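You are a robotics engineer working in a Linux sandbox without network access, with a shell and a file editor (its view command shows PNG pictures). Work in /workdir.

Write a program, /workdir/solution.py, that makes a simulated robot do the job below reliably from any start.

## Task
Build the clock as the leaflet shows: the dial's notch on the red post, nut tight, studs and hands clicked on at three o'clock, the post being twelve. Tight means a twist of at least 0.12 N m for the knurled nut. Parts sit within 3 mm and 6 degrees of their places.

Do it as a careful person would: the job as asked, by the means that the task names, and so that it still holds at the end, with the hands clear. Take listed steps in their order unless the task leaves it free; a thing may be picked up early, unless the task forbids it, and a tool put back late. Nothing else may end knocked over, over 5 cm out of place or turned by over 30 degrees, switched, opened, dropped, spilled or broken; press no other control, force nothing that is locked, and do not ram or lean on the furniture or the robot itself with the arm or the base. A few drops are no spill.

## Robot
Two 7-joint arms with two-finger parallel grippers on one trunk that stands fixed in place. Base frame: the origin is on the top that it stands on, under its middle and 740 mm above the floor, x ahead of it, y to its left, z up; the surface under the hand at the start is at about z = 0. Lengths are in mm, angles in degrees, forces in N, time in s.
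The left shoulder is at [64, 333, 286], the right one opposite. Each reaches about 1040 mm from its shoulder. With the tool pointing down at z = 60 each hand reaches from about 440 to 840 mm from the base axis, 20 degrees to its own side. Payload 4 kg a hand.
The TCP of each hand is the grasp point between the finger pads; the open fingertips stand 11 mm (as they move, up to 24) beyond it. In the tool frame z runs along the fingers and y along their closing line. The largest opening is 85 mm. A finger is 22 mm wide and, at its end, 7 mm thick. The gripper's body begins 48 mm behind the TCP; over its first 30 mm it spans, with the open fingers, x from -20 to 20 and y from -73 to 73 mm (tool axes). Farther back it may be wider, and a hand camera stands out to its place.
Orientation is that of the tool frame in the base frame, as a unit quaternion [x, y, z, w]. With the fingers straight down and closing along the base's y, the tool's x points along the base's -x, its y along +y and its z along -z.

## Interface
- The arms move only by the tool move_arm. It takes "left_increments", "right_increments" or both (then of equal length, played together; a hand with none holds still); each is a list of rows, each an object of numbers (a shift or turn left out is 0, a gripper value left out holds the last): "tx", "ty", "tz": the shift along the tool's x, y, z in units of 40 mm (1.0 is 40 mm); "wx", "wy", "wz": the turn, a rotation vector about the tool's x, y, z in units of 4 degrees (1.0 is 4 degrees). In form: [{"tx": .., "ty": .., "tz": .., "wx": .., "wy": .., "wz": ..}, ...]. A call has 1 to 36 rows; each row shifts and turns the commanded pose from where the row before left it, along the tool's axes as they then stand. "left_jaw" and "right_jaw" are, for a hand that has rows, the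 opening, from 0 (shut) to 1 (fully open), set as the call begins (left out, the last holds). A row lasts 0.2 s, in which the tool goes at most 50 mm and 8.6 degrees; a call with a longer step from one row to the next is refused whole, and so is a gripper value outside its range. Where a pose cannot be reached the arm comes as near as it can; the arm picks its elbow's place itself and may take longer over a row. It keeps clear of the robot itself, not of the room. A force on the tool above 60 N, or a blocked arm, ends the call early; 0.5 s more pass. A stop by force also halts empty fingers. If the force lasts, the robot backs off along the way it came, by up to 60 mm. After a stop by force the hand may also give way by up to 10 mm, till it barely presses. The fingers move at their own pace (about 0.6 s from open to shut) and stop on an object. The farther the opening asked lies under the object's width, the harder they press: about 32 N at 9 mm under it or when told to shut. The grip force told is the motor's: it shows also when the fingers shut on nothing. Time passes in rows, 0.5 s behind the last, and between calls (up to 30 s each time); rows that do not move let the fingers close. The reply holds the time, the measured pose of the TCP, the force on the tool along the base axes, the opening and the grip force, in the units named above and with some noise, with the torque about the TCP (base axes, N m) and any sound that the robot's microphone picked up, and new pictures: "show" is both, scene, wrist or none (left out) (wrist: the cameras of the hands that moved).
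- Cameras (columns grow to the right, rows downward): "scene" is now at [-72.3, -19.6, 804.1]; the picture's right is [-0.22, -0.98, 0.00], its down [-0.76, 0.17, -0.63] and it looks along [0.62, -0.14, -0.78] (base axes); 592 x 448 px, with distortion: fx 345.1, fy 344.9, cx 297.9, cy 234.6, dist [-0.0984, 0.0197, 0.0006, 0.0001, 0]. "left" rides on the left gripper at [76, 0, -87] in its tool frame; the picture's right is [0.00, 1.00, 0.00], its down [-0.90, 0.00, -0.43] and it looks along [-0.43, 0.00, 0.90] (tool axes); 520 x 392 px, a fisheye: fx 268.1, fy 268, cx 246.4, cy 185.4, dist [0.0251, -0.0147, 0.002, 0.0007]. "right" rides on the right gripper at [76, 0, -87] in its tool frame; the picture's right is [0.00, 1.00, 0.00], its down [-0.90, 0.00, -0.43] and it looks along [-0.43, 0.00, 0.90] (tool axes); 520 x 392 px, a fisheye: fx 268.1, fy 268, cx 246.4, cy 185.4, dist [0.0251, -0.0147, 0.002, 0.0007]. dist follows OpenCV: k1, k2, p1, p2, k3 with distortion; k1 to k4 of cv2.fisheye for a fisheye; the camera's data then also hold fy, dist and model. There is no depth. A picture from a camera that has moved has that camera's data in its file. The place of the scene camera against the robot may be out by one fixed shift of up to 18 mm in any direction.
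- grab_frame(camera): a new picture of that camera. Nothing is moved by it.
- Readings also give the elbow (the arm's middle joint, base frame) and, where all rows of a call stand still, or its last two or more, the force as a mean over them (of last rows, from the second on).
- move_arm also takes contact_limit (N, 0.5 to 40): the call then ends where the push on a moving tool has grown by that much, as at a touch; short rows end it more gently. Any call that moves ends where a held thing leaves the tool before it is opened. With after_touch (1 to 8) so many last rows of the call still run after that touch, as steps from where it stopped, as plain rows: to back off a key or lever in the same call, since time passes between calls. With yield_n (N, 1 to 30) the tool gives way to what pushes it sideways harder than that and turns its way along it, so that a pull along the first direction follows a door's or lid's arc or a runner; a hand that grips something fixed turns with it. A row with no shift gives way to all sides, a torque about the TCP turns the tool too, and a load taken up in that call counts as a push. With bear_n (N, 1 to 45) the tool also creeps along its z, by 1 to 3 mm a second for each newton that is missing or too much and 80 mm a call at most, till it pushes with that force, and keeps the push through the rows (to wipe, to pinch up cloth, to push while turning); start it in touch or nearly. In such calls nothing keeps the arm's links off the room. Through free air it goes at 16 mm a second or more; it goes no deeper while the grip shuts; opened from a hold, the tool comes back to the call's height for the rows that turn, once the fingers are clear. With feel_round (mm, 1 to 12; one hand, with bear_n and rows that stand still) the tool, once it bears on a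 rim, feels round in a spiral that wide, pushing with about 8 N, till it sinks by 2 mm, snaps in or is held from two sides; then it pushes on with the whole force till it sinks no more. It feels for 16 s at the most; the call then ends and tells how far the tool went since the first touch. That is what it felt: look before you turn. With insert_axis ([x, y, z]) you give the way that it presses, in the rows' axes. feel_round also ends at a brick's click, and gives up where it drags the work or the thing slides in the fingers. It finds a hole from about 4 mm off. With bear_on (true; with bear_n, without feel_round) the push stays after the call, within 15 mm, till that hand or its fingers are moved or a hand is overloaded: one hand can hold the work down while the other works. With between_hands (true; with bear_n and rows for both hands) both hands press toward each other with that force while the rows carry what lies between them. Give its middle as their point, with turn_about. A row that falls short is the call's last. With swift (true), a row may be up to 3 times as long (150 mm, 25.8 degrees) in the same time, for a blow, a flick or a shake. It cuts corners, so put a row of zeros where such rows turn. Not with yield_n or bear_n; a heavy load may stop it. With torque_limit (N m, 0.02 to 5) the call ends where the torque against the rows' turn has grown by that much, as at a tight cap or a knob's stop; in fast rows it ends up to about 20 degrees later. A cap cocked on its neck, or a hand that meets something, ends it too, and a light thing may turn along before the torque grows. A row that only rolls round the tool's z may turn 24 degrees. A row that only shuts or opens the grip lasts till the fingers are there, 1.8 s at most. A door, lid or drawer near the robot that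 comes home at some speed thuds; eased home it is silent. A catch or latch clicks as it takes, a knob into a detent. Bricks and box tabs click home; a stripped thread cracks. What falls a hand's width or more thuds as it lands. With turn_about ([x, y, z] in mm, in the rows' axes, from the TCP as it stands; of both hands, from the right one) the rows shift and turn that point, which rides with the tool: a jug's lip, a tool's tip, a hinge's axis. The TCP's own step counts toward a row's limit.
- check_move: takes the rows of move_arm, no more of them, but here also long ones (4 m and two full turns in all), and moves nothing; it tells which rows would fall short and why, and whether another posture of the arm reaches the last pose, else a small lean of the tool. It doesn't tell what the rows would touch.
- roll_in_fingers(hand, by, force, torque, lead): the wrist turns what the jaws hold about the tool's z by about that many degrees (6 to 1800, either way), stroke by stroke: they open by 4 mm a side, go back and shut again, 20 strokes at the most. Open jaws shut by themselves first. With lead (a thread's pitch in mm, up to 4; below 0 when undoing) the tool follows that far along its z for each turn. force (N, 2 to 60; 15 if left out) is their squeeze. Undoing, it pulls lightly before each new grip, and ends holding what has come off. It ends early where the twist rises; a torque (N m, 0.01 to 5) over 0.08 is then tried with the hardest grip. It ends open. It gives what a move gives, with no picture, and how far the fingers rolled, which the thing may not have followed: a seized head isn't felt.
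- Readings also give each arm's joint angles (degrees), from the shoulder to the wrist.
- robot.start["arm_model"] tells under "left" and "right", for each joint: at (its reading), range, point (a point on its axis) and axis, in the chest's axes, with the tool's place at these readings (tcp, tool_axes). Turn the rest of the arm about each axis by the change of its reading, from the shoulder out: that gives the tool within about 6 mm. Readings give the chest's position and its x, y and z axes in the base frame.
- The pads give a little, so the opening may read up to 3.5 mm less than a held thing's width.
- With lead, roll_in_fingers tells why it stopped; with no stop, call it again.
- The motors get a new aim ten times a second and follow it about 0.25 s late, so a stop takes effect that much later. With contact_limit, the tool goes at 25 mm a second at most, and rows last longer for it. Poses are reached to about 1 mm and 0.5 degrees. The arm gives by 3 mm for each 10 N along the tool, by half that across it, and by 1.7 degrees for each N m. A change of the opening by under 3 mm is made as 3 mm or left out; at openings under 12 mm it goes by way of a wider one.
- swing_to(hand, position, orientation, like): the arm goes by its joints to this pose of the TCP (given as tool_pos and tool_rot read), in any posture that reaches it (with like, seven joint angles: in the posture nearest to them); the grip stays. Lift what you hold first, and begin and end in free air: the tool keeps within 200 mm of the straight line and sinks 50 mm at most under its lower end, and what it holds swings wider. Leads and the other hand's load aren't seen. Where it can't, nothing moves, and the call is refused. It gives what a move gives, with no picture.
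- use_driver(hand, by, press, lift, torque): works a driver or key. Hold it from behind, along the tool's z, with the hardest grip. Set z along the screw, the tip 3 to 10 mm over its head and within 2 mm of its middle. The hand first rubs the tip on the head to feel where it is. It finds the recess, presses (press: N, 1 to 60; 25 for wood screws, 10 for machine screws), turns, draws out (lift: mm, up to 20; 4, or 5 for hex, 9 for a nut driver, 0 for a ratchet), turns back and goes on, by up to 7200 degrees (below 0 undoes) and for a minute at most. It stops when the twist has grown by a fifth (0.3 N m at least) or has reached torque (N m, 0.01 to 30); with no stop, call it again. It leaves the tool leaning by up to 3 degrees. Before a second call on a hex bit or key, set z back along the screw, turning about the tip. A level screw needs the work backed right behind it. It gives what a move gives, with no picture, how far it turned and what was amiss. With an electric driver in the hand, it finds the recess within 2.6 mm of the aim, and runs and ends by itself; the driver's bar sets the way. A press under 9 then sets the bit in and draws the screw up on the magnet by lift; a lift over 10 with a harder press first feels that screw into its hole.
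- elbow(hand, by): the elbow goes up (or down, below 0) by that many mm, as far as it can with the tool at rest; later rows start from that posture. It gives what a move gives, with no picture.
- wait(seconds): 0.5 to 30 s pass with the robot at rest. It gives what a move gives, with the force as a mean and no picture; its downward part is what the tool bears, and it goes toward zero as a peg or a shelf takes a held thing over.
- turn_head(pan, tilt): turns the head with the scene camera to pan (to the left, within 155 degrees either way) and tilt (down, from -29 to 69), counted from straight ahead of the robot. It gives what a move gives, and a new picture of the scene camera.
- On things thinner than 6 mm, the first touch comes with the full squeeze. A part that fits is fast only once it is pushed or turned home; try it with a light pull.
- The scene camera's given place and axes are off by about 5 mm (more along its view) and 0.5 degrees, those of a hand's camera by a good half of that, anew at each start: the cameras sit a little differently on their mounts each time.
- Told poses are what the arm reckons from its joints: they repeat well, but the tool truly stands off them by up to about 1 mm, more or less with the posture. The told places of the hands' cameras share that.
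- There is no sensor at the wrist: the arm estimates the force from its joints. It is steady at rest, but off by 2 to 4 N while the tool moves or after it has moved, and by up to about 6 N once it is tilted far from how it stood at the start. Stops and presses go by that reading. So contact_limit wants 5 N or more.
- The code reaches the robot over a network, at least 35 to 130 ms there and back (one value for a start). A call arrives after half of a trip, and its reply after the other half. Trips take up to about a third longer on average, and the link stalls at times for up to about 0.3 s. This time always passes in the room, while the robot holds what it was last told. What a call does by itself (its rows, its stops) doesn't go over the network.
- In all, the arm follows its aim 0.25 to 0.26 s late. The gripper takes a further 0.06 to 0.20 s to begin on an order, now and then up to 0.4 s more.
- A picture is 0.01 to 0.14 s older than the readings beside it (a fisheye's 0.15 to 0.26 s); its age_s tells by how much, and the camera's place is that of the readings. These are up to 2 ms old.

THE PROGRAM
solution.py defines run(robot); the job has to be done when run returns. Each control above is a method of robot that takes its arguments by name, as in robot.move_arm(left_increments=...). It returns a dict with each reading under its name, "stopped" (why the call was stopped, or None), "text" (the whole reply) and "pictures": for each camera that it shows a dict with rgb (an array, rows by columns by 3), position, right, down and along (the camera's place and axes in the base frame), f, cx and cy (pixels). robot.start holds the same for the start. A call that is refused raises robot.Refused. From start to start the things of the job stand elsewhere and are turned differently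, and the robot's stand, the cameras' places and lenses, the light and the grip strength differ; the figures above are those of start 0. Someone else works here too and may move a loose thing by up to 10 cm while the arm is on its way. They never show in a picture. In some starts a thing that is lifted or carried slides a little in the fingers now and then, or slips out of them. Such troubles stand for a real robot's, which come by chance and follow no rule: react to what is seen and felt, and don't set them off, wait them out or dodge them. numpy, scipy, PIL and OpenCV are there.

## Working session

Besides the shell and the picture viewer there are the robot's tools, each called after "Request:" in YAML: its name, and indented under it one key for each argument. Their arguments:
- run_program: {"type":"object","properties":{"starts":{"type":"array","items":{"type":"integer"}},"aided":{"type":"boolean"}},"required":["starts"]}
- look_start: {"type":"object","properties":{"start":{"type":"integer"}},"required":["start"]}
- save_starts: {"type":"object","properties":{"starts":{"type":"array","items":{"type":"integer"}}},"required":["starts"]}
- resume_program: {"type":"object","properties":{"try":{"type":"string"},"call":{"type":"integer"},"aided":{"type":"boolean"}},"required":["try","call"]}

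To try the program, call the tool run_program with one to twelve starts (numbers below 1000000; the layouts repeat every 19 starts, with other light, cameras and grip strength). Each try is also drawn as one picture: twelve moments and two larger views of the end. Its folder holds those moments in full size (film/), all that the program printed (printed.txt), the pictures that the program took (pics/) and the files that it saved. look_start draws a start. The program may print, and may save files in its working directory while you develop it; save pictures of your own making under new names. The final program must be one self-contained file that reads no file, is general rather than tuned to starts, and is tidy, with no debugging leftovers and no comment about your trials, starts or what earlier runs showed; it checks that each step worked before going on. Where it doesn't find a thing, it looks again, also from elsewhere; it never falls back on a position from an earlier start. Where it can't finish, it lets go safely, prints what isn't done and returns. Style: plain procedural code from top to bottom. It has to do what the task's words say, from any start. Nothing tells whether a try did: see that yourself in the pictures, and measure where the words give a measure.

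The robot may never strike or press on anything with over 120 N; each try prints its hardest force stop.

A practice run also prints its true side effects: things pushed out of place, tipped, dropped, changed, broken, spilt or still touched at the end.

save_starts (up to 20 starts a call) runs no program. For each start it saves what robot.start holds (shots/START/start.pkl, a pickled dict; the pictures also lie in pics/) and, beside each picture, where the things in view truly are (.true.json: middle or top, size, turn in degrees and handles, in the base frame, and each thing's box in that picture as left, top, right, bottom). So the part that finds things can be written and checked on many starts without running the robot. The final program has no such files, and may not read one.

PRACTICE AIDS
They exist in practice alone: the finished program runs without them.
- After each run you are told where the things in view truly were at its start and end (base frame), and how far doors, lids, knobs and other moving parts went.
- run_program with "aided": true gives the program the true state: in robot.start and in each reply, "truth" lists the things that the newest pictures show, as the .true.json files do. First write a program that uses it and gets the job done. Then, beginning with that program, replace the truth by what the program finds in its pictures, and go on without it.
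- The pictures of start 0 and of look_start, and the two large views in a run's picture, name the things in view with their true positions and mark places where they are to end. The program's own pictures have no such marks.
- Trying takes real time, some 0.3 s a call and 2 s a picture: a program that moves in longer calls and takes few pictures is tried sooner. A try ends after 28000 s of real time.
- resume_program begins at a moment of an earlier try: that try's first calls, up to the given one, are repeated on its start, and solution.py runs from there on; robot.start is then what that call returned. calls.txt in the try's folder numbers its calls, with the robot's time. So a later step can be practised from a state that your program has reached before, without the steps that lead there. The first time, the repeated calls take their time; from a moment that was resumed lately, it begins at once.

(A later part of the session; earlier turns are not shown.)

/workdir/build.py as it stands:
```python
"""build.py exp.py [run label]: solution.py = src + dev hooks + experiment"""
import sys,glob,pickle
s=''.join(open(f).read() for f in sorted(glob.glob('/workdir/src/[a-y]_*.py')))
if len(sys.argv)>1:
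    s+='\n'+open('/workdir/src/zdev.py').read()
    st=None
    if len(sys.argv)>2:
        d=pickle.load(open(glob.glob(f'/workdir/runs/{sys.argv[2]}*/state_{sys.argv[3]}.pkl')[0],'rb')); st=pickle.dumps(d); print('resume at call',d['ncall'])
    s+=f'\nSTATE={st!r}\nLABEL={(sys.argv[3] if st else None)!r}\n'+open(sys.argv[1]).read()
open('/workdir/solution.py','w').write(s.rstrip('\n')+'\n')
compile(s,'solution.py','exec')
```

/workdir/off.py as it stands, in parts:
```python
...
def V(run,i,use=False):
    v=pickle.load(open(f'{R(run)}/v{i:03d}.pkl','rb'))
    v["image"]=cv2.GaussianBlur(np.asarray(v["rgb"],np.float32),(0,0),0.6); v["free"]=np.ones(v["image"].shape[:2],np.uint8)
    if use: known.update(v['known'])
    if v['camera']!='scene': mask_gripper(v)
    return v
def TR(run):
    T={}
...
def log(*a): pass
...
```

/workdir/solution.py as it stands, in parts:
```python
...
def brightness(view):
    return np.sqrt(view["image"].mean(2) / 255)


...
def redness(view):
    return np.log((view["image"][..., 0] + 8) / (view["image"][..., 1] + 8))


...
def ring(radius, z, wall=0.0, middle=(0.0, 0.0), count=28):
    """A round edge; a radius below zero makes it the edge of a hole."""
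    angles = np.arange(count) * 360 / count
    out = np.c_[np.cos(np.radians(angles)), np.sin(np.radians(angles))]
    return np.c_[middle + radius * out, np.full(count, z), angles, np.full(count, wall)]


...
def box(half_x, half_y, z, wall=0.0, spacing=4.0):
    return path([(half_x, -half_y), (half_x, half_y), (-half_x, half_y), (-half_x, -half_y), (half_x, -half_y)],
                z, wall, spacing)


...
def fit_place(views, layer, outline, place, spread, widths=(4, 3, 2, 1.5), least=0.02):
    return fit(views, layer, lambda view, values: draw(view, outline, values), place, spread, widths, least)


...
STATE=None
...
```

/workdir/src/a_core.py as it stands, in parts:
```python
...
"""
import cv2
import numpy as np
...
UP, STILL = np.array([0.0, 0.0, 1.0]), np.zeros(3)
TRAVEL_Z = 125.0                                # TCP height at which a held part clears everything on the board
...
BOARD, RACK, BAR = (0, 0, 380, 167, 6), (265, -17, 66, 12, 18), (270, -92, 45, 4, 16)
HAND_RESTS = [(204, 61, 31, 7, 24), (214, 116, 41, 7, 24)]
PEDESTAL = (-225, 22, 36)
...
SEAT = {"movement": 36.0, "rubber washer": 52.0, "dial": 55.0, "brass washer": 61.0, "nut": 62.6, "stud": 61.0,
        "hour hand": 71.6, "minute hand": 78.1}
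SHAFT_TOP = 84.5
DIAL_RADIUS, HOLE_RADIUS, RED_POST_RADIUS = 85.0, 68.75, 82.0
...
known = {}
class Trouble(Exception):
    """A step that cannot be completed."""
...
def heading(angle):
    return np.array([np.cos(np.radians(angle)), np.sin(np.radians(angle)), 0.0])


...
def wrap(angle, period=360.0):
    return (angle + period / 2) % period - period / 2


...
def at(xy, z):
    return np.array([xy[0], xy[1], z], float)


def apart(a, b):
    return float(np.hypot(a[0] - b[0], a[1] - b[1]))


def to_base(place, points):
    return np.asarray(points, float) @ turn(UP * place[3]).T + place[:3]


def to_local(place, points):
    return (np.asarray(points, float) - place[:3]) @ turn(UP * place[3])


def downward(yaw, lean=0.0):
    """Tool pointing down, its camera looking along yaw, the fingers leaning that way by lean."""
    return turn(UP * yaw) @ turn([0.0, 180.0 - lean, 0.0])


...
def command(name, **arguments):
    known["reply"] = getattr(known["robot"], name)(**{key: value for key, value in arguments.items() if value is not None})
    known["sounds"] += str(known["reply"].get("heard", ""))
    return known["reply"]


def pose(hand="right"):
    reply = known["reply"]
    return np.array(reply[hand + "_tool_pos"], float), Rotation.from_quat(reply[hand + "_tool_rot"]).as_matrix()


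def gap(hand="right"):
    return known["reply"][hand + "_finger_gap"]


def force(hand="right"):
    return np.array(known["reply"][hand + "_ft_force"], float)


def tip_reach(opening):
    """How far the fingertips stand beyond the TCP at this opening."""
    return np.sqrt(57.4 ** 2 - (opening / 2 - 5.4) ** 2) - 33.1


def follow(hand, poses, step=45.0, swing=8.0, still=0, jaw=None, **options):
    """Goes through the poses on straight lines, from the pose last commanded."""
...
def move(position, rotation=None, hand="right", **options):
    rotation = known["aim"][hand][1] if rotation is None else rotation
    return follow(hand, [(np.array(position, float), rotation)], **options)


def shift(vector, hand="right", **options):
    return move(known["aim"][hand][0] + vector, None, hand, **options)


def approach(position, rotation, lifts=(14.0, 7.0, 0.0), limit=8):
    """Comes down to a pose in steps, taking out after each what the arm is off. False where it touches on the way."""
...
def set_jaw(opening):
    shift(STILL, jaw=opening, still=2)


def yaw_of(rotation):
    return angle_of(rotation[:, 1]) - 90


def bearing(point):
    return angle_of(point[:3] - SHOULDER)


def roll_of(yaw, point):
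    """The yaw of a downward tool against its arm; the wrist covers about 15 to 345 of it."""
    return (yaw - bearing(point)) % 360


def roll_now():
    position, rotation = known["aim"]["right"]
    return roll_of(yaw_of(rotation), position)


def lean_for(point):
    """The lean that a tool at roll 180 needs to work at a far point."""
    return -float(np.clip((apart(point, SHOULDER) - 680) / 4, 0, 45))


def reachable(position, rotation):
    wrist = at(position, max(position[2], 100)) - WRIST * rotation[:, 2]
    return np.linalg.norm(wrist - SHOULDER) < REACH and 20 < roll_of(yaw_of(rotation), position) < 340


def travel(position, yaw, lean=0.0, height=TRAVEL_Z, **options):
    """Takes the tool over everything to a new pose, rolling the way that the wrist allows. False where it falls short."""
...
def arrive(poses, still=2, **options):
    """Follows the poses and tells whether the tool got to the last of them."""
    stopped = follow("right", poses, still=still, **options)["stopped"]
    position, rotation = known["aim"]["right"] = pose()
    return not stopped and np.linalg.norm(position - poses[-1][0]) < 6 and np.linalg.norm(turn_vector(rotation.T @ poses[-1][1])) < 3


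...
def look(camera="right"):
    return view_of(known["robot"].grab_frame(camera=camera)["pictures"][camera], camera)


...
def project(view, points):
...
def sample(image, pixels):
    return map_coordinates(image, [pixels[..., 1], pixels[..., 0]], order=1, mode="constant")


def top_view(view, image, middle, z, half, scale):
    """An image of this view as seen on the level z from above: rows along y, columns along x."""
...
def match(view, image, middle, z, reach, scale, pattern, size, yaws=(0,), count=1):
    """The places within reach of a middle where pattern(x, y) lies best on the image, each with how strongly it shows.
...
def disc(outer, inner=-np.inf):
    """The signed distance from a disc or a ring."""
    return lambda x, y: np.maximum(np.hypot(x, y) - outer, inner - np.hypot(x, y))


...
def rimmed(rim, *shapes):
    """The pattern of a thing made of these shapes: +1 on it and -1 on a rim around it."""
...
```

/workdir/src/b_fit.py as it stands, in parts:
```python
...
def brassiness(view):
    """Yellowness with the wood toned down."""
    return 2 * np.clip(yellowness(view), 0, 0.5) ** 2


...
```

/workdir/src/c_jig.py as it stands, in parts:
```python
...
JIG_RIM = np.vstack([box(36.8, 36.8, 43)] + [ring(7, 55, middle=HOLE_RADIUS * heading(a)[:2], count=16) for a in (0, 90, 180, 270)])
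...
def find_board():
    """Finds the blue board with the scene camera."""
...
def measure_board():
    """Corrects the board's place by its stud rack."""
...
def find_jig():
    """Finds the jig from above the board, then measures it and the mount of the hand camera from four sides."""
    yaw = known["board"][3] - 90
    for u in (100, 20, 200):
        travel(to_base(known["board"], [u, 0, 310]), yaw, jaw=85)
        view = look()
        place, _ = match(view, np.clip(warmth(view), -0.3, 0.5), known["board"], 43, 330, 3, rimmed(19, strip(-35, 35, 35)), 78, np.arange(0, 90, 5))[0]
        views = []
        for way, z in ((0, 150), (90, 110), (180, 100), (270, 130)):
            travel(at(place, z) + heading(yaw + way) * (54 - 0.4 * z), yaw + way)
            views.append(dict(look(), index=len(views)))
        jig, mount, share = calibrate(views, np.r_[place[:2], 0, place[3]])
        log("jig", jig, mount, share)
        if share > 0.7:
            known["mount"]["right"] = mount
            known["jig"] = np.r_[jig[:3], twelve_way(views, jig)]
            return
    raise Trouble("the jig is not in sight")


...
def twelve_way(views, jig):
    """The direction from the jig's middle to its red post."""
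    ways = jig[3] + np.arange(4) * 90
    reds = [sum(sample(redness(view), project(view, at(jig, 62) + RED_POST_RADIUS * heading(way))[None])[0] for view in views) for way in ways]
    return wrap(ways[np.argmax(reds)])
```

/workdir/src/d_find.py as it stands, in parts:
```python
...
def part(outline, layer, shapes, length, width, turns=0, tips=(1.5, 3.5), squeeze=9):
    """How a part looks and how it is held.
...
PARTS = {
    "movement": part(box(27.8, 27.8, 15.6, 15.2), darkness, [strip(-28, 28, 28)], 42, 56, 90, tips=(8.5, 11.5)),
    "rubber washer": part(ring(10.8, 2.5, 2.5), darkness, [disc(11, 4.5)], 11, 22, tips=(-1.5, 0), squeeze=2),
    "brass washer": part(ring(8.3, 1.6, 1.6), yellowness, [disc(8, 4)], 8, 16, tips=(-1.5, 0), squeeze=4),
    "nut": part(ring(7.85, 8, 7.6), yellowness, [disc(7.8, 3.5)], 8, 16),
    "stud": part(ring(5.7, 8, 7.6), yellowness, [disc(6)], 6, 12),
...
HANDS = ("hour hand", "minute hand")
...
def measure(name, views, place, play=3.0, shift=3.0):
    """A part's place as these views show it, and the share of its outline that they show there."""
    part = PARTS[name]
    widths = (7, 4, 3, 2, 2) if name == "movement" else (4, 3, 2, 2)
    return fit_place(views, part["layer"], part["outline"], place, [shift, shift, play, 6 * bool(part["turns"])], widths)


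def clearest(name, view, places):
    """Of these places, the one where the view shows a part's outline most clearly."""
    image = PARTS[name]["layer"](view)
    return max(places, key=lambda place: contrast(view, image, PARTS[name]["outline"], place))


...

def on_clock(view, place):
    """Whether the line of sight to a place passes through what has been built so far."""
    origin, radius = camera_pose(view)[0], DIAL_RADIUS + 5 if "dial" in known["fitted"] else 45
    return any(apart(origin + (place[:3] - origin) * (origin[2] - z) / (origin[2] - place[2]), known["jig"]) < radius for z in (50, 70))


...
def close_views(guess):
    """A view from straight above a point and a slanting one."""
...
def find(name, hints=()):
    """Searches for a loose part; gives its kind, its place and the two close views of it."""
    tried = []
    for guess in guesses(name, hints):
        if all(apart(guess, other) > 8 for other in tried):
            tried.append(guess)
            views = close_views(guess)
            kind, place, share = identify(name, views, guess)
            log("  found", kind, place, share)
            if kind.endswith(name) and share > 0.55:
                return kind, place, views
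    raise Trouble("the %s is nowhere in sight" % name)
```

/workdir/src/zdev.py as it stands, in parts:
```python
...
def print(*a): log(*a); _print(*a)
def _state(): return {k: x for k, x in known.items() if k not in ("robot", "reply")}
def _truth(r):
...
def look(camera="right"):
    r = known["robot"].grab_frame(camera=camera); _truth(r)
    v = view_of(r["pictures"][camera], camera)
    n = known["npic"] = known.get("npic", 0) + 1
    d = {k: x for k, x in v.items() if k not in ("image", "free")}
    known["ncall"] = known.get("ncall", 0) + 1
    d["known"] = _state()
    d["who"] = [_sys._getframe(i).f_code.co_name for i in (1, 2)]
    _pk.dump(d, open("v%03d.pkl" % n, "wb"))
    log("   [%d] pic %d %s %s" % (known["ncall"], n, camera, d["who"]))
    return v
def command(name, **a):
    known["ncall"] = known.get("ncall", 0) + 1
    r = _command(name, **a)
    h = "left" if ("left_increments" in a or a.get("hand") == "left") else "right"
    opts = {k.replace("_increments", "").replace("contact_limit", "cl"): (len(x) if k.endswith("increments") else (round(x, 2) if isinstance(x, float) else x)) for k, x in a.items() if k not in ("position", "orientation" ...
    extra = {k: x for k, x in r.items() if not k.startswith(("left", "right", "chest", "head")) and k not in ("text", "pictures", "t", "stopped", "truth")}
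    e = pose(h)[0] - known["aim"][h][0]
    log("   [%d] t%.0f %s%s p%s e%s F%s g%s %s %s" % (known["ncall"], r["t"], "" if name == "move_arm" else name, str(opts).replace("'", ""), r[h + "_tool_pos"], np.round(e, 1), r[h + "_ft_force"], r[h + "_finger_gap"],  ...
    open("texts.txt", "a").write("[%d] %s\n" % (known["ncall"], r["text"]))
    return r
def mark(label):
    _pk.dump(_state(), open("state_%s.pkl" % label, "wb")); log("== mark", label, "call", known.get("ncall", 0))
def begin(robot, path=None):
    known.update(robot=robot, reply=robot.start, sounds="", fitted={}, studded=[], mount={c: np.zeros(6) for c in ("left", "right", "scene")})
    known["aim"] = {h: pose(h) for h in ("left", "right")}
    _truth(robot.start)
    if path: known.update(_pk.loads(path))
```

```bash
cd /workdir && python - <<'E'
s=open('src/a_core.py').read()
s=s.replace("HAND_RESTS = [(204, 61, 31, 7, 24), (214, 116, 41, 7, 24)]","HAND_RESTS = [(204, 61, 31, 7, 18), (214, 116, 41, 7, 18)]")
open('src/a_core.py','w').write(s)
s=open('src/d_find.py').read()
s=s.replace('''            if kind.endswith(name) and share > 0.55:
                return kind, place, views
''','''            if kind.endswith(name) and share > 0.45:
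                return kind, np.r_[place[:2], resting_height(kind, place), place[3]], views
''')
s=s.replace('''def on_clock(''','''def resting_height(kind, place):
    """The height of the surface that a measured part rests on, where a known one fits. A stud may stand on its pin."""
    u, v, z = to_local(known["board"], place[:3] + 0.8 * UP)
    levels = [0, SEAT["stud"]] + [top for x, y, half_x, half_y, top in [BOARD, RACK, BAR] + HAND_RESTS
                                  if abs(u - x) < half_x + 4 and abs(v - y) < half_y + 4]
    level = min(levels + [level + 5 for level in levels if kind == "stud"], key=lambda level: abs(level - z))
    return level if abs(level - z) < 3 else z


def on_clock(''')
open('src/d_find.py','w').write(s)
s=open('src/c_jig.py').read()
s=s.replace('''            known["jig"] = np.r_[jig[:3], twelve_way(views, jig)]
''','''            known["jig"], known["landmark"] = np.r_[jig[:3], twelve_way(views, jig)], (red_light, JIG_RIM)
''')
s=s.replace('''    return wrap(ways[np.argmax(reds)])
''','''    return wrap(ways[np.argmax(reds)])


def track_jig(view):
    """Measures the jig anew, by what shows of it or of its dial. False where it isn't where it was."""
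    jig, share = fit_place([view], *known["landmark"], known["jig"], [3, 3, 0, 3], (7, 4, 3, 2, 1.5))
    log("  track", jig - known["jig"], share)
    if share > 0.4:
        known["jig"] = jig
    return share > 0.4


def find_jig_again(lean=0.0):
    """Looks for the jig round the place that it was moved from, whatever the hand holds."""
    posts = [lambda x, y, post=HOLE_RADIUS * heading(way): np.hypot(x - post[0], y - post[1]) - 7 for way in (0, 90, 180, 270)]
    pattern, z = (rimmed(9, disc(DIAL_RADIUS, 70)), 61) if "dial" in known["fitted"] else (rimmed(6, *posts), 55)
    for roll in (180, 110, 250):
        old = known["jig"]
        yaw = bearing(old) + roll
        travel(at(old, 260) + 45 * heading(yaw), yaw, lean)
        view = look()
        place, _ = match(view, known["landmark"][0](view), old, z, 140, 2, pattern, 95, old[3] + np.arange(-45, 45, 3))[0]
        known["jig"] = np.r_[place[:2], 0, notch_way(view, at(place, SEAT["dial"])) if "dial" in known["fitted"] else twelve_way([view], place)]
        if track_jig(view):
            return
        known["jig"] = old
    raise Trouble("the jig has gone out of sight")
''')
open('src/c_jig.py','w').write(s)
E
cat > src/e_grasp.py <<'E'


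# ---------------------------------------------------------------- picking up and putting down

def fixed_obstacles(with_hands=True):
    """Points along the upper edges of the fixtures, the jig and what is built on it."""
    blocks = [RACK, BAR] + [(*rest[:4], 24) for rest in HAND_RESTS if with_hands]
    on_board = [box(half_x, half_y, z, spacing=2) + [x, y, 0, 0, 0] for x, y, half_x, half_y, z in blocks]
    on_jig = [box(86, 86, 14), JIG_RIM, ring(3.5, 69, middle=(RED_POST_RADIUS, 0))]
    if "movement" in known["fitted"]:
        on_jig += [ring(8, 71), ring(2, SHAFT_TOP)]
    if "dial" in known["fitted"]:
        on_jig += [ring(DIAL_RADIUS, 61, count=120)] + [ring(6, 69, middle=HOLE_RADIUS * heading(way)[:2]) for way in known["studded"]]
    return np.vstack([to_base(known["board"], np.vstack(on_board)[:, :3]), to_base(known["jig"], np.vstack(on_jig)[:, :3])])


def brass_around(views, place, reach):
    """Points on the tops of the brass things round a place: where all views that see a point show brass."""
    brass, sighted = True, False
    for view in views:
        top, seen, points = top_view(view, brassiness(view), place, 15, reach, 1.0)
        brass, sighted = brass & ((top > 0.24) | ~seen), sighted | seen
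    solid = cv2.morphologyEx((brass & sighted).astype(np.uint8), cv2.MORPH_OPEN, np.ones((4, 4), np.uint8))
    return points[cv2.dilate(solid, np.ones((3, 3), np.uint8)) > 0] + 4.5 * UP


def clearance(points, position, rotation, inner, opening):
    """The least distance of these points from the gripper, its fingers anywhere between two openings."""
    x, y, z = ((points - position) @ rotation).T
    back, half = tip_reach(inner) - z, opening / 2
    half_x = np.interp(back, [20, 37, 48, 85, 100, 115], [11, 14, 20, 20, 38, 48])
    half_y = np.interp(back, [10, 18, 37, 48, 85, 100, 115], [half + 7.5, half + 14, half + 19, half + 33, 64 + half / 5, 64, 50])
    between = np.minimum(inner / 2 - np.abs(y), 68 - back)
    return float(np.min(np.max([np.abs(x) - half_x, np.abs(y) - half_y, between, -back], 0), initial=50))


def choose_grasp(kind, place, obstacles, yaws, slides, usable):
    """The freest grasp of a part for which usable(grip) holds, as a grip with the tool's pose and the room round it."""
    width, options = PARTS[kind]["width"], []
    obstacles = obstacles[np.hypot(*(obstacles - place[:3]).T[:2]) < 110]
    for lean in (0, -6, -12, -18, -24):
        for (rank, tips), yaw, slide in product(enumerate(PARTS[kind]["tips"]), yaws, slides):
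            rotation = downward(yaw, lean)
            position = place[:3] + (tips - 11 * np.sin(np.radians(lean))) * UP + slide * heading(yaw) - tip_reach(width) * rotation[:, 2]
            grip = dict(kind=kind, lean=lean, yaw=yaw - place[3], offset=(place[:3] - position) @ rotation, tips=tips, pose=(position, rotation))
            if (tips < 0 and place[2] != BAR[4]) or not reachable(position, rotation) or not usable(grip):
                continue
            above = obstacles[obstacles[:, 2] > place[2] + tips]
            for spare in (13, 10) if kind == "movement" else (10, 7, 4.5):
                room = clearance(above, position, rotation, width, width + spare)
                merit = (min(room, 3) + 2 * min(room, 1) - 0.15 * abs(slide - slides[0]) + 0.25 * spare - 2.5 * rank
                         - 0.002 * abs(roll_of(yaw, place) - roll_now()))
                options.append((merit, dict(grip, room=room, opening=width + spare)))
        if any(grip["room"] > 0 for _, grip in options):
            break
    return max(options, key=lambda option: option[0])[1] if options else None


def holding(grip):
    return -4.5 < gap() - PARTS[grip["kind"]]["width"] < 2.5 and known["reply"]["right_grip_force"] > 3


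def plan_grasp(kind, place, views, yaws, slides=(0, -3, 3, -5, 5, -7, 7), usable=lambda grip: True):
    brass = brass_around(views, place, 60 + PARTS[kind]["width"] / 4)
    others = brass[np.hypot(*(brass - place[:3]).T[:2]) > PARTS[kind]["width"] / 2 + (5.5 if kind == "lying stud" else 2.5)]
    grip = choose_grasp(kind, place, np.vstack([fixed_obstacles(kind not in HANDS), others]), yaws, slides, usable)
    if grip is None:
        raise Trouble("the %s is out of reach" % kind)
    log("  grasp", {key: np.round(value, 1).tolist() for key, value in grip.items() if key not in ("kind", "pose")}, yaw_of(grip["pose"][1]))
    return grip


def pick_up(grip, place):
    """Takes a part as planned, after a last look at it. False where it has moved or didn't come along."""
    kind, (position, rotation), part = grip["kind"], grip["pose"], PARTS[grip["kind"]]
    travel(position + 32 * UP, yaw_of(rotation), grip["lean"], height=pose()[0][2], jaw=grip["opening"])
    seen, share = measure(kind, [look()], place, 0.0)
    log("  last look", seen - place, share)
    if share < 0.35 or apart(seen, place) > 2.5:
        return False
    error = at(seen - place, 0) / 2
    resting = grip["tips"] == 0
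    approach(position + error + resting * 2 * UP, rotation, limit=6)
    if resting:
        shift(-4.5 * UP, step=0.8, contact_limit=5)
    if pose()[0][2] < position[2] + 2.5:
        grip["offset"] = (place[:3] + error - pose()[0]) @ pose()[1] * [1, 0, 1]
        set_jaw(part["width"] - part["squeeze"])
    shift(30 * UP, step=8)
    return holding(grip)


def check_grip(grip, view):
    """Measures where the held part sits in the fingers now."""
    (position, rotation), kind = view["tool"], grip["kind"]
    place = np.r_[position + rotation @ grip["offset"], yaw_of(rotation) - grip["yaw"]]
    along = np.r_[heading(yaw_of(rotation)), 0]
    turns = np.arange(-12, 13, 2) if kind in HANDS else [0]
    start = clearest(kind, view, [place + slide * along + [0, 0, 0, angle] for slide in np.arange(-7, 7.1, 0.5) for angle in turns])
    seen, share = measure(kind, [view], start, 0.0)
    log("  in hand", (seen - place)[:3] @ rotation, seen[3] - place[3], share)
    if share > 0.45:
        grip["offset"], grip["yaw"] = (seen[:3] - position) @ rotation * [1, 0, 1], yaw_of(rotation) - seen[3]


def seating(grip, seat, ways):
    """The tool's pose that puts the held part at a seat, turned one of these ways, both in the clock's axes; or None."""
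    for way in ways:
        rotation = downward(known["jig"][3] + way + grip["yaw"], grip["lean"])
        position = to_base(known["jig"], seat) - rotation @ grip["offset"]
        if reachable(position, rotation):
            return position, rotation
    return None


def bring_over(grip, seat, ways):
    """Carries the held part over its seat and measures both. Gives the pose that seats it, or None where it was lost."""
    for _ in range(4):
        goal = seating(grip, seat, ways)
        if goal is None:
            raise Trouble("the seat of the %s is out of reach" % grip["kind"])
        travel(at(goal[0], TRAVEL_Z), yaw_of(goal[1]), grip["lean"])
        if not holding(grip):
            return None
        view = look()
        if not track_jig(view):
            find_jig_again(grip["lean"])
            continue
        check_grip(grip, view)
        better = seating(grip, seat, ways)
        if better is not None and apart(better[0], goal[0]) < 10 and abs(wrap(yaw_of(better[1]) - yaw_of(goal[1]))) < 20:
            return better
    raise Trouble("the jig doesn't stay in its place")


def fetch(name, hints, seat, ways):
    """Finds a part, picks it up and brings it over its seat. Gives the grip and the pose that seats it, or None."""
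    kind, place, views = find(name, hints)
    hints[:] = [place]
    if kind != name:
        hints[:] = turn_stud_over(kind, place, views)
        return None
    round_part = not PARTS[name]["turns"]
    yaws = np.arange(0, 360, 10) if round_part else place[3] + np.arange(0, 360, 180 if name in HANDS else 90)
    slides = {"movement": (0, -6, 6, -12, 12), "hour hand": (0,), "minute hand": (0,)}.get(name, (0, -3, 3, -5, 5, -7, 7))
    grip = plan_grasp(kind, place, views, yaws, slides, lambda grip: seating(dict(grip, yaw=grip["yaw"] * (not round_part)), seat, ways))
    if not pick_up(grip, place):
        return None
    hints.clear()
    if round_part:
        grip["yaw"] = 0.0
    goal = bring_over(grip, seat, ways)
    return None if goal is None else (grip, *goal)


def let_go(grip, spare=10):
    """Opens the fingers a little and lifts them away."""
    set_jaw(PARTS[grip["kind"]]["width"] + spare)
    shift(25 * UP, step=8)
E
cat > src/f_dial.py <<'E'


# ---------------------------------------------------------------- the dial

DIAL = np.vstack([ring(84.7, 6, 6, count=72)[2:-1]]
                 + [ring(-3.75, 6, middle=HOLE_RADIUS * heading(way)[:2], count=10) for way in (90, 180, 270)])
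PINCH_DEPTH = 20.0


def notch_way(view, dial):
    """The direction from the dial's middle to its red notch."""
    rim = np.array([[at(dial, dial[2] + 6) + radius * heading(way) for way in range(360)] for radius in (76, 78, 80, 82)])
    return float(uniform_filter1d(sample(redness(view), project(view, rim)).mean(0), 11, mode="wrap").argmax())


def sight_dial(guess):
    """Looks at the dial on its pedestal; gives its place, the yaw pointing to its notch."""
    for z in (170, 230):
        travel(at(guess, z) - 85 * heading(bearing(guess)), bearing(guess) + 180, min(lean_for(guess), -20), jaw=85)
        view = look()
        place, _ = match(view, brightness(view), guess, guess[2] + 6, 110, 2, rimmed(9, disc(DIAL_RADIUS, 70)), 95)[0]
        place, _ = fit_place([view], brightness, ring(84.7, 6, 6, count=72), np.r_[at(place, guess[2]), 0], [10, 10, 0, 0], (8, 4))
        place, share = fit_place([view], brightness, DIAL, np.r_[place[:3], notch_way(view, place)], [3, 3, 0, 5])
        log("  dial", place, share)
        if share > 0.7:
            return place
    raise Trouble("the dial is not on its pedestal")


def spin_dial(middle, top, angle, yaw, lean):
    """Turns the dial about its middle by the friction of the open fingertips; yaw is the tool's at half the angle."""
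    def touching(part, z):
        rotation = downward(yaw + (part - 0.5) * angle, lean)
        return at(middle, z) - rotation @ [-11, 0, tip_reach(85)], rotation

    travel(touching(0, top + 25)[0], yaw - angle / 2, lean, jaw=85)
    move(*touching(0, top + 7), step=10)
    move(*touching(0, top - 8), step=1.5, contact_limit=5)
    z = (pose()[0] + pose()[1] @ [-11, 0, tip_reach(85)])[2] - 4
    move(*touching(0, z), step=2, still=1)
    follow("right", [touching(part, z) for part in np.linspace(0.1, 1, 10)], swing=5, still=1)
    move(*touching(1, top + 30), step=10)


def pinching(way, tilt):
    """Tool pointing along way and down by tilt, one finger above the other, its camera on the left."""
    along, side = heading(way) * np.cos(np.radians(tilt)) - UP * np.sin(np.radians(tilt)), heading(way + 90)
    return np.c_[side, np.cross(along, side), along]


def wedge_gap(angle):
    """The opening at which fingers that stand at this angle to the dial touch both of its faces."""
    return (6 + PINCH_DEPTH * np.sin(np.radians(angle))) / np.cos(np.radians(angle))


def rim_pose(dial, way, lifted):
    """The tool's pose at the near rim while the dial is tipped by lifted over the far edge of its pedestal."""
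    rotation, opening = pinching(way, 40 - lifted), wedge_gap(40 - 2 * lifted)
    corner = dial[:3] + 35 * heading(way) - 120 * pinching(way, lifted)[:, 2]
    return corner + rotation @ [0, opening / 2, PINCH_DEPTH - tip_reach(opening)], rotation


def pinch_way(dial):
    """The direction to pinch the dial in that keeps the gripper farthest from the jig."""
    def room(way):
        return min(clearance(obstacles, *rim_pose(dial, way, lifted), 0, wedge_gap(40 - 2 * lifted) + 8) for lifted in (0, 10, 20))

    obstacles, straight = fixed_obstacles(), known["board"][3] + 180
    log("  pinch rooms", [round(room(straight + angle)) for angle in range(-30, 16, 5)])
    return straight + max(range(-30, 16, 5), key=lambda angle: min(room(straight + angle), 8) - abs(angle + 20) / 50)


def lift_dial(dial, way):
    """Wedges the fingers on the dial's rim, tips it until they lie flat on it, and lifts it. False where it stays behind."""
    position, rotation = rim_pose(dial, way, 0)
    travel(at(dial, 150) - 120 * heading(way), way - 90)
    before = position - 40 * rotation[:, 2]
    if not arrive([(before + 60 * UP, rotation), (before, rotation)], jaw=wedge_gap(40) + 8):
        raise Trouble("the dial is out of reach")
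    if move(position, rotation, step=5, contact_limit=8, still=1)["stopped"] and np.linalg.norm(pose()[0] - position) > 4:
        move(before, rotation, step=10)
        return False
    set_jaw(0)
    follow("right", [rim_pose(dial, way, lifted) for lifted in np.linspace(2, 20, 10)], step=10, still=2)
    shift(40 * UP, step=8)
    return holding_dial()


def holding_dial():
    return 2 < gap() < 9


def lay_dial(dial, way):
    """Carries the pinched dial over the shaft and lowers it there, its notch at the red post."""
    def carrying(middle, z, way, tilt):
        return at(middle, z) - pinching(way, tilt) @ [0, -3, DIAL_RADIUS - PINCH_DEPTH + tip_reach(6)], pinching(way, tilt)

    jig = known["jig"]
    final = way + wrap(jig[3] - dial[3])
    arrive([carrying(dial, TRAVEL_Z, way, 20), carrying(jig, TRAVEL_Z, final, 8)], step=20, swing=4)
    if not holding_dial():
        raise Trouble("the dial slipped out of the fingers")
    approach(*carrying(jig, 65, final, 8), (33, 27, 22, 0), limit=5)
    log("  dial lowered to", (pose()[0] - carrying(jig, 0, final, 8)[0]))
    set_jaw(18)
    shift(-35 * heading(final), step=3, contact_limit=10)
    arrive([(known["aim"]["right"][0] + 80 * UP, known["aim"]["right"][1])])
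    arrive([(at(jig, 190) - 60 * heading(final), downward(final - 90))], jaw=85)


def dial_on_jig():
    """Measures the dial on the jig from two sides: its place, and its tilt about x and y."""
    jig, views = known["jig"], []
    for roll in (130, 230) if roll_now() < 180 else (230, 130):
        travel(at(jig, 150) - 10 * heading(bearing(jig) + roll), bearing(jig) + roll, jaw=85)
        views.append(look())
    start = np.r_[at(jig, SEAT["dial"] + 3), jig[3], 0, 0]
    dial, _ = fit_place(views, brightness, ring(84.7, 6, 6, count=72), start, [5, 5, 5, 0, 4, 4], (14, 8, 4))
    dial, share = fit_place(views, brightness, DIAL, np.r_[dial[:3], notch_way(views[0], dial), dial[4:]], [3, 3, 3, 5, 3, 3])
    log("  dial on jig", dial - np.r_[jig, 0, 0], share)
    if share < 0.6 or apart(dial, jig) > 6:
        raise Trouble("the dial is not on the shaft")
    return dial


def fit_dial():
    """Turns the dial on its pedestal so that it arrives notch to post, carries it over and sees that it lies flat."""
    dial = to_base(known["board"], PEDESTAL)
    for _ in range(10):
        dial = sight_dial(dial)
        way, jig = pinch_way(dial), known["jig"]
        final = known["board"][3] + wrap(jig[3] - known["board"][3], 90) + 180 - 27
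        missing = wrap(jig[3] - (final - way) - dial[3])
        log("  dial way", way, "final", final, "missing", missing)
        if abs(missing) > 6:
            spin_dial(dial, dial[2] + 6, np.clip(missing / 0.95, -72, 72), bearing(dial) + 180, min(lean_for(dial), -15))
        elif lift_dial(dial, way):
            break
    else:
        raise Trouble("the dial could not be picked up")
    lay_dial(dial, way)
    for attempt in range(5):
        dial, jig = dial_on_jig(), known["jig"]
        off = wrap(jig[3] - dial[3])
        if abs(dial[2] - SEAT["dial"]) < 2 and np.hypot(*dial[4:]) < 2 and abs(off) < 3:
            known["jig"], known["landmark"] = np.r_[dial[:2], 0, dial[3]], (brightness, DIAL + [0, 0, SEAT["dial"], 0, 0])
            return
        yaw = min((jig[3], jig[3] + 180), key=lambda yaw: abs(roll_of(yaw, jig) - 180))
        spin_dial(jig, dial[2] + 6, off + np.sign(off) * (1 + attempt), yaw, -8)
    raise Trouble("the dial doesn't lie flat with its notch on the post")
E
cat > src/g_steps.py <<'E'


# ---------------------------------------------------------------- the other parts, in the leaflet's order

BUSH = ring(4, 70.5, 18.5, count=20)
FREE_WAYS = (0, 180, 90, 270, 45, 135, 225, 315)


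def height_at(name, seat, way=0.0):
    """Measures a part that stands over its seat, from where the tool is: its place, and the share of its outline."""
    view = look()
    track_jig(view)
    place = np.r_[to_base(known["jig"], seat), known["jig"][3] + way]
    turns = np.arange(-14, 15, 2) if name in HANDS else [0]
    start = clearest(name, view, [place + [0, 0, rise, angle] for rise in range(-1, 20) for angle in turns])
    seen, share = measure(name, [view], start, 3.0, 0.4)
    log("  height", name, seen - place, share)
    return seen - place, share


def fit_movement():
    hints, seat = [], [0, 0, SEAT["movement"]]
    for _ in range(6):
        fetched = fetch("movement", hints, seat, (0, 90, 180, 270))
        if fetched is None:
            continue
        grip, position, rotation = fetched
        if approach(position + 9 * UP, rotation):
            shift(-11 * UP, step=1.5, contact_limit=6)
        log("  movement at", pose()[0] - position)
        let_go(grip, 12)
        jig = known["jig"]
        views = close_views(at(jig, SEAT["movement"]))
        track_jig(views[0])
        jig = known["jig"]
        body, share = fit_place(views, darkness, box(28.3, 28.3, 16, 9), np.r_[at(jig, SEAT["movement"] + 2), jig[3]], [3, 3, 4, 4], (7, 4, 3, 2))
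        shaft, shown = fit_place(views, yellowness, BUSH, np.r_[at(body, 0), 0], [2, 2, 0, 0])
        log("  movement seat", body - jig, share, shaft - jig, shown)
        if share > 0.6 and apart(body, jig) < 2 and abs(body[2] - SEAT["movement"]) < 2.2 and apart(shaft, jig) < 2.5:
            known["landmark"] = red_light, JIG_RIM - np.r_[to_local(jig, shaft[:3]), 0, 0]
            known["jig"] = np.r_[shaft[:3], jig[3]]
            return
        hints[:] = [body]
    raise Trouble("the movement doesn't sit in the jig")


def thread_on(name, hints):
    """Lowers a washer or the nut over the shaft and lets go of it there. False where it didn't get that far."""
    seat = [0, 0, SEAT[name]]
    ways = sorted(FREE_WAYS, key=lambda way: abs(roll_of(known["jig"][3] + way, known["jig"]) - 180))
    fetched = fetch(name, hints, seat, ways)
    for attempt in range(3):
        if fetched is None:
            return False
        grip, position, rotation = fetched
        approach(position + 2.8 * UP, rotation, np.array([SHAFT_TOP + 9, SHAFT_TOP + 3, 79.5, 72.5, SEAT[name] + 2.8]) - SEAT[name] - 2.8, limit=5)
        reached = SEAT[name] + pose()[0][2] - position[2]
        log("  threaded to", reached, pose()[0] - position)
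        if reached < 75 or attempt == 2:
            break
        goal = bring_over(grip, seat, ways)
        fetched = None if goal is None else (grip, *goal)
    let_go(grip)
    return True


def fit_washer(name):
    hints = []
    for _ in range(5):
        if thread_on(name, hints):
            move(at(pose()[0], 110), still=2)
            error, share = height_at(name, [0, 0, SEAT[name]])
            return
    raise Trouble("the %s isn't on the shaft" % name)


def fit_nut():
    hints = []
    for _ in range(5):
        if thread_on("nut", hints):
            break
    else:
        raise Trouble("the nut isn't on the shaft")
    yaw, tight = bearing(known["jig"]) + 180, False
    for _ in range(8):
        travel(at(known["jig"], 118), yaw, height=118, jaw=26)
        error, share = height_at("nut", [0, 0, SEAT["nut"]])
        if tight and error[2] < 2:
            return
        approach(at(known["jig"], SEAT["nut"] + max(error[2], 0) + 2.5 + tip_reach(16)), downward(yaw), (12, 6, 0))
        reply = command("roll_in_fingers", hand="right", by=1800, force=20, torque=0.18, lead=0.8)
        known["aim"]["right"] = pose()
        tight = "torque asked" in str(reply["stopped"])
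    raise Trouble("the nut isn't tight")


def snapped():
    return "snap" in known["sounds"]


def feel_in(push):
    """Feels the held part into its seat and pushes it home."""
    shift(STILL, still=3, bear_n=push, feel_round=3, insert_axis=[float(value) for value in -UP @ pose()[1]])
    known["aim"]["right"] = pose()


def press_home(point, yaw, lean, opening, top):
    """Presses on a part with the fingertips, either side of what stands in its middle, until it clicks."""
    rotation = downward(yaw, lean)
    position = at(point, top) - tip_reach(opening) * rotation[:, 2]
    travel(position + 22 * UP, yaw, lean, height=pose()[0][2], jaw=opening)
    approach(position - 2 * UP, rotation, (20, 14, 0), limit=6)
    for _ in range(14):
        if snapped() or force()[2] > 40:
            break
        shift(-2 * UP, still=1)
    move(position + 25 * UP, step=8, still=2)


def fit_stud(way):
    hints, seat = [], HOLE_RADIUS * heading(way) + SEAT["stud"] * UP
    ways = way + np.array(FREE_WAYS[:2] if way == 0 else FREE_WAYS)
    for _ in range(10):
        fetched = fetch("stud", hints, seat, ways)
        if fetched is None:
            continue
        grip, position, rotation = fetched
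        known["sounds"] = ""
        approach(position + 2 * UP, rotation, (16, 10, 5, 0), limit=5)
        log("  stud at", pose()[0] - position)
        feel_in(20)
        log("  stud at", pose()[0] - position)
        let_go(grip, 8)
        error, share = height_at("stud", seat)
        if not snapped() and share > 0.4:
            press_home(to_base(known["jig"], seat), yaw_of(rotation) + 90 * (way == 0), grip["lean"], 0, SEAT["stud"] + 8)
            error, share = height_at("stud", seat)
        if snapped():
            known["studded"].append(way)
            return
        hints[:] = [to_base(known["jig"], seat)]
    raise Trouble("a stud isn't clicked in")


def fit_studs():
    """The hole nearest to the rack comes last: studs that lie wrong are stood up in it."""
    for way in sorted((0, 90, 180, 270), key=lambda way: -abs(wrap(known["jig"][3] + way - known["board"][3]))):
        fit_stud(way)


def fit_hand(name):
    hints, seat, way = [], [0, 0, SEAT[name]], -90 if name == "hour hand" else 0
    for _ in range(5):
        fetched = fetch(name, hints, seat, [way])
        if fetched is None:
            continue
        grip, position, rotation = fetched
        known["sounds"] = ""
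        approach(position + 2 * UP, rotation, np.array([SHAFT_TOP + 8, SHAFT_TOP + 2.5, SEAT[name] + 2]) - SEAT[name] - 2, limit=5)
        log("  hand at", pose()[0] - position)
        feel_in(20 if name == "hour hand" else 14)
        log("  hand at", pose()[0] - position)
        let_go(grip)
        error, share = height_at(name, seat, way)
        if not snapped() and share > 0.4:
            press_home(known["jig"], yaw_of(rotation), grip["lean"], 7, SEAT[name] + 5.5)
            error, share = height_at(name, seat, way)
        if snapped():
            return
        hints[:] = [to_base(known["jig"], seat)]
    raise Trouble("the %s isn't clicked on" % name)
E
cat > src/h_turn.py <<'E'


# ---------------------------------------------------------------- studs that lie wrong

def free_spot(grip, lean, views):
    """The tool's pose that sets the held stud down on a free patch of the board, leaning by so much."""
    board, options = known["board"], []
    brass = brass_around(views, to_base(board, [230, -40, 0]), 170)
    obstacles = np.vstack([fixed_obstacles(), brass[::3]])
    middle = grip["offset"] + 4 * UP @ grip["pose"][1]
    for u, v, angle in product(range(130, 200, 15), range(-110, 21, 15), (0, -15, 15, -30)):
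        rotation, point = downward(board[3] + angle, lean), to_base(board, [u, v, BOARD[4] + 7])
        position = point - rotation @ middle
        room = min(clearance(obstacles, position, rotation, 12, 24), np.hypot(*(obstacles - point).T[:2]).min() - 22)
        options.append((min(room, 10) - abs(v + 50) / 100 - abs(angle) / 30, room, position, rotation, point))
    best = max(options, key=lambda option: option[0])
    log("  free spot", best[1], to_local(board, best[4]), yaw_of(best[3]) - board[3])
    return best[2:]


def lay_stud(grip, lean):
    """Sets the held stud down on its side on the board; gives the point where it lies."""
    travel(to_base(known["board"], [210, -40, 170]), known["board"][3] + 90)
    position, rotation, point = free_spot(grip, lean, [look()])
    travel(position + 35 * UP, yaw_of(rotation), lean)
    approach(position - 1.5 * UP, rotation, (14, 7, 0), limit=5)
    set_jaw(16)
    set_jaw(22)
    shift(30 * UP, step=6)
    return at(point, BOARD[4])


def stand_stud(grip):
    """Turns a stud that was picked up lying, and drops its pin into the dial's nearest hole; gives that point."""
    way = min((0, 90, 180, 270), key=lambda way: abs(wrap(known["jig"][3] + way - known["board"][3])))
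    seat = HOLE_RADIUS * heading(way) + SEAT["stud"] * UP
    upright = dict(kind="stud", lean=-86, yaw=0.0, offset=grip["offset"] + 6 * UP @ grip["pose"][1] + [-4, 0, 0])
    rotation = downward(known["jig"][3] + way, upright["lean"])
    travel(to_base(known["jig"], seat + 25 * UP) - rotation @ upright["offset"], yaw_of(rotation), upright["lean"])
    if holding(grip):
        view = look()
        track_jig(view)
        check_grip(upright, view)
        position = to_base(known["jig"], seat) - rotation @ upright["offset"]
        approach(position + 1.5 * UP, rotation, (14, 8, 5, 0), limit=5)
        log("  stood at", pose()[0] - position)
        set_jaw(20)
        shift(30 * UP, step=6)
    return to_base(known["jig"], seat)


def turn_stud_over(kind, place, views):
    """Gives a stud that lies wrong a quarter turn; gives the places to look for it at afterwards."""
    yaws = [place[3]] if kind == "lying stud" else np.arange(0, 360, 10)
    grip = plan_grasp(kind, place, views, yaws, (-7, -6, -8))
    if not pick_up(grip, place):
        return [place]
    return [stand_stud(grip) if kind == "lying stud" else lay_stud(grip, -66)]
E
cat > src/y_run.py <<'E'


# ---------------------------------------------------------------- the job

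STEPS = [("movement", fit_movement), ("rubber washer", lambda: fit_washer("rubber washer")), ("dial", fit_dial),
         ("brass washer", lambda: fit_washer("brass washer")), ("nut", fit_nut), ("studs", fit_studs),
         ("hour hand", lambda: fit_hand("hour hand")), ("minute hand", lambda: fit_hand("minute hand"))]


def survey():
    move(at(pose()[0], 370))
    move([330, 220, 380], hand="left")
    find_board()
    find_jig()
    measure_board()


def park():
    travel(to_base(known["board"], [200, 0, 280]), known["board"][3] + 45, jaw=85)


def run(robot):
    known.update(robot=robot, reply=robot.start, sounds="", fitted=[], studded=[], mount={"right": np.zeros(6), "scene": np.zeros(6)})
    known["aim"] = {hand: pose(hand) for hand in ("left", "right")}
    try:
        survey()
        for name, step in STEPS:
            step()
            known["fitted"].append(name)
    except Trouble as trouble:
        print("Stopped: %s. Not done: %s." % (trouble, ", ".join(name for name, _ in STEPS if name not in known["fitted"])))
    park()
E
sed -i 's/^import cv2$/from itertools import product\n\nimport cv2/' src/a_core.py
python - <<'E'
s=open('/workdir/src/zdev.py').read()
s=s.replace('fitted={}','fitted=[]')
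s=s.replace('''def _state(): return {k: x for k, x in known.items() if k not in ("robot", "reply")}''','''def _state(): return {k: ((x[0].__name__, x[1]) if k == "landmark" else x) for k, x in known.items() if k not in ("robot", "reply")}''')
s=s.replace('''    if path: known.update(_pk.loads(path))''','''    if path:
        known.update(_pk.loads(path))
        if "landmark" in known: known["landmark"] = globals()[known["landmark"][0]], known["landmark"][1]''')
s=s.replace('''    log("   [%d] pic %d %s %s" % (known["ncall"], n, camera, d["who"]))''','''    log("   [%d] pic %d %s %s" % (known["ncall"], n, camera, d["who"]))
    if "truth" in r: open("truth.txt", "a").write("pic %d: %s\\n" % (n, "; ".join("%s %s y%s t%s" % (t["name"], t["centre"], t["yaw"], t["tilt"]) for t in r["truth"] if t["name"] not in ("leaflet", "clock work board"))))''')
s=s.replace('''p%s e%s F%s g%s %s %s" %''','''p%s e%s F%s g%s/%s %s %s" %''').replace('''r[h + "_finger_gap"], (r''','''r[h + "_finger_gap"], r[h + "_grip_force"], (r''')
s=s.replace('''not k.startswith(("left", "right", "chest", "head"))''','''not k.startswith(("left", "right", "chest", "head", "stopped"))''')
open('/workdir/src/zdev.py','w').write(s)
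s=open('/workdir/off.py').read()
s=s.replace("    if use: known.update(v['known'])\n","    if use:\n        known.update(v['known'])\n        if isinstance(known.get('landmark',[0])[0],str): known['landmark']=globals()[known['landmark'][0]],known['landmark'][1]\n")
open('/workdir/off.py','w').write(s)
E
cat > full.py <<'E'
def run(robot):
    begin(robot,STATE)
    import traceback
    try:
        if STATE is None: survey(); mark('survey')
        for name, step in STEPS:
            if name in known['fitted']: continue
            step(); known["fitted"].append(name); mark(name.replace(' ','_'))
        print('all done')
    except Trouble as trouble:
        print("Stopped:", trouble, known['fitted'])
    except Exception:
        print(traceback.format_exc()[-900:])
    park()
E
python build.py full.py && wc -l solution.py
```

```text
1344 solution.py
```

Request:
run_program:
  starts: [0,7,12]
  aided: true

```text
start 0: the program ran to its end; ended at 835 s after 226 calls; force stops 0; side effects: none; picture: runs/019_start0/film.png
truly, at the start (base frame, mm): clock jig middle [583.0, -328.0, 38.0], turned 134.0 degrees; clock movement middle [527.0, -117.0, 30.0], turned -41.0 degrees; rubber washer middle [498.0, -69.0, 17.0], turned 134.0 degrees; poured dial middle [744.0, -485.0, 39.0], turned 99.0 degrees; brass washer middle [464.0, -33.0, 17.0], turned 134.0 degrees; knurled nut middle [523.0, -193.0, 10.0], turned 104.0 degrees; hour stud middle [431.0, -137.0, 13.0], turned -152.0 degrees; hour stud middle [543.0, -53.0, 13.0], turned 35.0 degrees; hour stud middle [491.0, -30.0, 13.0], turned 170.0 degrees; hour stud middle [474.0, 3.0, 13.0], turned 62.0 degrees; hour hand middle [417.0, -204.0, 21.0], turned 134.0 degrees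; minute hand middle [371.0, -236.0, 21.0], turned 44.0 degrees; leaflet middle [471.0, -609.0, 133.0], turned 138.0 degrees; clock work board middle [603.0, -309.0, 18.0], turned 134.0 degrees
truly, at the end (base frame, mm): clock jig middle [583.0, -328.0, 38.0], turned 134.0 degrees; clock movement middle [587.0, -324.0, 60.0], turned -47.0 degrees; rubber washer middle [588.0, -324.0, 54.0], turned 9.0 degrees; poured dial middle [587.0, -324.0, 58.0], turned 135.0 degrees; brass washer middle [587.0, -324.0, 62.0], turned 6.0 degrees; knurled nut middle [587.0, -324.0, 67.0], turned 30.0 degrees; hour stud middle [431.0, -137.0, 13.0], turned -152.0 degrees; hour stud middle [543.0, -53.0, 13.0], turned 35.0 degrees; hour hand middle [417.0, -204.0, 21.0], turned 134.0 degrees; minute hand middle [371.0, -236.0, 21.0], turned 44.0 degrees; clock work board middle [603.0, -308.0, 18.0], turned 134.0 degrees; leaflet middle [471.0, -609.0, 133.0], turned 138.0 degrees
Stopped: the nut isn't tight ['movement', 'rubber washer', 'dial', 'brass washer']

start 7: the program ran to its end; ended at 244 s after 176 calls; force stops 0; side effects: none; picture: runs/019_start7/film.png
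truly, at the start (base frame, mm): clock jig middle [707.0, -456.0, 38.0], turned 134.0 degrees; clock movement middle [423.0, -214.0, 30.0], turned 50.0 degrees; rubber washer middle [623.0, -195.0, 17.0], turned 134.0 degrees; poured dial middle [868.0, -613.0, 39.0], turned 99.0 degrees; brass washer middle [589.0, -160.0, 17.0], turned 134.0 degrees; knurled nut middle [713.0, -301.0, 10.0], turned -158.0 degrees; hour stud middle [593.0, -272.0, 19.0], turned -46.0 degrees; hour stud middle [614.0, -151.0, 13.0], turned 163.0 degrees; hour stud middle [535.0, -247.0, 13.0], turned -64.0 degrees; hour stud middle [539.0, -105.0, 13.0], turned -38.0 degrees; hour hand middle [542.0, -331.0, 21.0], turned 134.0 degrees; minute hand middle [496.0, -363.0, 21.0], turned 44.0 degrees; leaflet middle [483.0, -652.0, 133.0], turned 140.0 degrees; clock work board middle [728.0, -436.0, 18.0], turned 134.0 degrees
truly, at the end (base frame, mm): clock jig middle [707.0, -456.0, 38.0], turned 134.0 degrees; clock movement middle [711.0, -451.0, 60.0], turned 44.0 degrees; rubber washer middle [606.0, -208.0, 7.0], turned 108.0 degrees; poured dial middle [868.0, -613.0, 39.0], turned 99.0 degrees; brass washer middle [589.0, -160.0, 17.0], turned 134.0 degrees; knurled nut middle [713.0, -301.0, 10.0], turned -158.0 degrees; hour stud middle [593.0, -272.0, 19.0], turned -46.0 degrees; hour stud middle [614.0, -151.0, 13.0], turned 163.0 degrees; hour stud middle [535.0, -247.0, 13.0], turned -64.0 degrees; hour stud middle [539.0, -105.0, 13.0], turned -38.0 degrees; hour hand middle [542.0, -331.0, 21.0], turned 134.0 degrees; minute hand middle [496.0, -363.0, 21.0], turned 44.0 degrees; clock work board middle [728.0, -436.0, 18.0], turned 134.0 degrees; leaflet middle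 [483.0, -652.0, 133.0], turned 140.0 degrees
Stopped: the rubber washer isn't on the shaft ['movement']

start 12: the program ran to its end; ended at 181 s after 138 calls; force stops 0; side effects: none; picture: runs/019_start12/film.png
truly, at the start (base frame, mm): clock jig middle [613.0, -420.0, 38.0], turned 130.0 degrees; clock movement middle [661.0, -199.0, 30.0], turned -163.0 degrees; rubber washer middle [557.0, -143.0, 17.0], turned 135.0 degrees; poured dial middle [808.0, -557.0, 39.0], turned 100.0 degrees; brass washer middle [521.0, -108.0, 17.0], turned 135.0 degrees; knurled nut middle [555.0, -310.0, 10.0], turned 174.0 degrees; hour stud middle [595.0, -146.0, 13.0], turned -44.0 degrees; hour stud middle [440.0, -184.0, 13.0], turned -147.0 degrees; hour stud middle [518.0, -125.0, 12.0], turned 158.0 degrees; hour stud middle [397.0, -132.0, 13.0], turned 93.0 degrees; hour hand middle [477.0, -280.0, 21.0], turned 135.0 degrees; minute hand middle [432.0, -312.0, 21.0], turned 45.0 degrees; leaflet middle [461.0, -617.0, 133.0], turned 141.0 degrees
truly, at the end (base frame, mm): clock jig middle [613.0, -420.0, 38.0], turned 130.0 degrees; clock movement middle [618.0, -416.0, 60.0], turned -140.0 degrees; rubber washer middle [536.0, -158.0, 7.0], turned 108.0 degrees; poured dial middle [808.0, -557.0, 39.0], turned 100.0 degrees; brass washer middle [521.0, -108.0, 17.0], turned 135.0 degrees; knurled nut middle [555.0, -310.0, 10.0], turned 174.0 degrees; hour stud middle [595.0, -146.0, 13.0], turned -44.0 degrees; hour stud middle [440.0, -184.0, 13.0], turned -147.0 degrees; hour stud middle [518.0, -125.0, 12.0], turned 158.0 degrees; hour stud middle [397.0, -132.0, 13.0], turned 93.0 degrees; hour hand middle [477.0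, -280.0, 21.0], turned 135.0 degrees; minute hand middle [432.0, -312.0, 21.0], turned 45.0 degrees; clock work board middle [665.0, -382.0, 18.0], turned 135.0 degrees; leaflet middle [461.0, -617.0, 133.0], turned 141.0 degrees
Stopped: the rubber washer isn't on the shaft ['movement']
```

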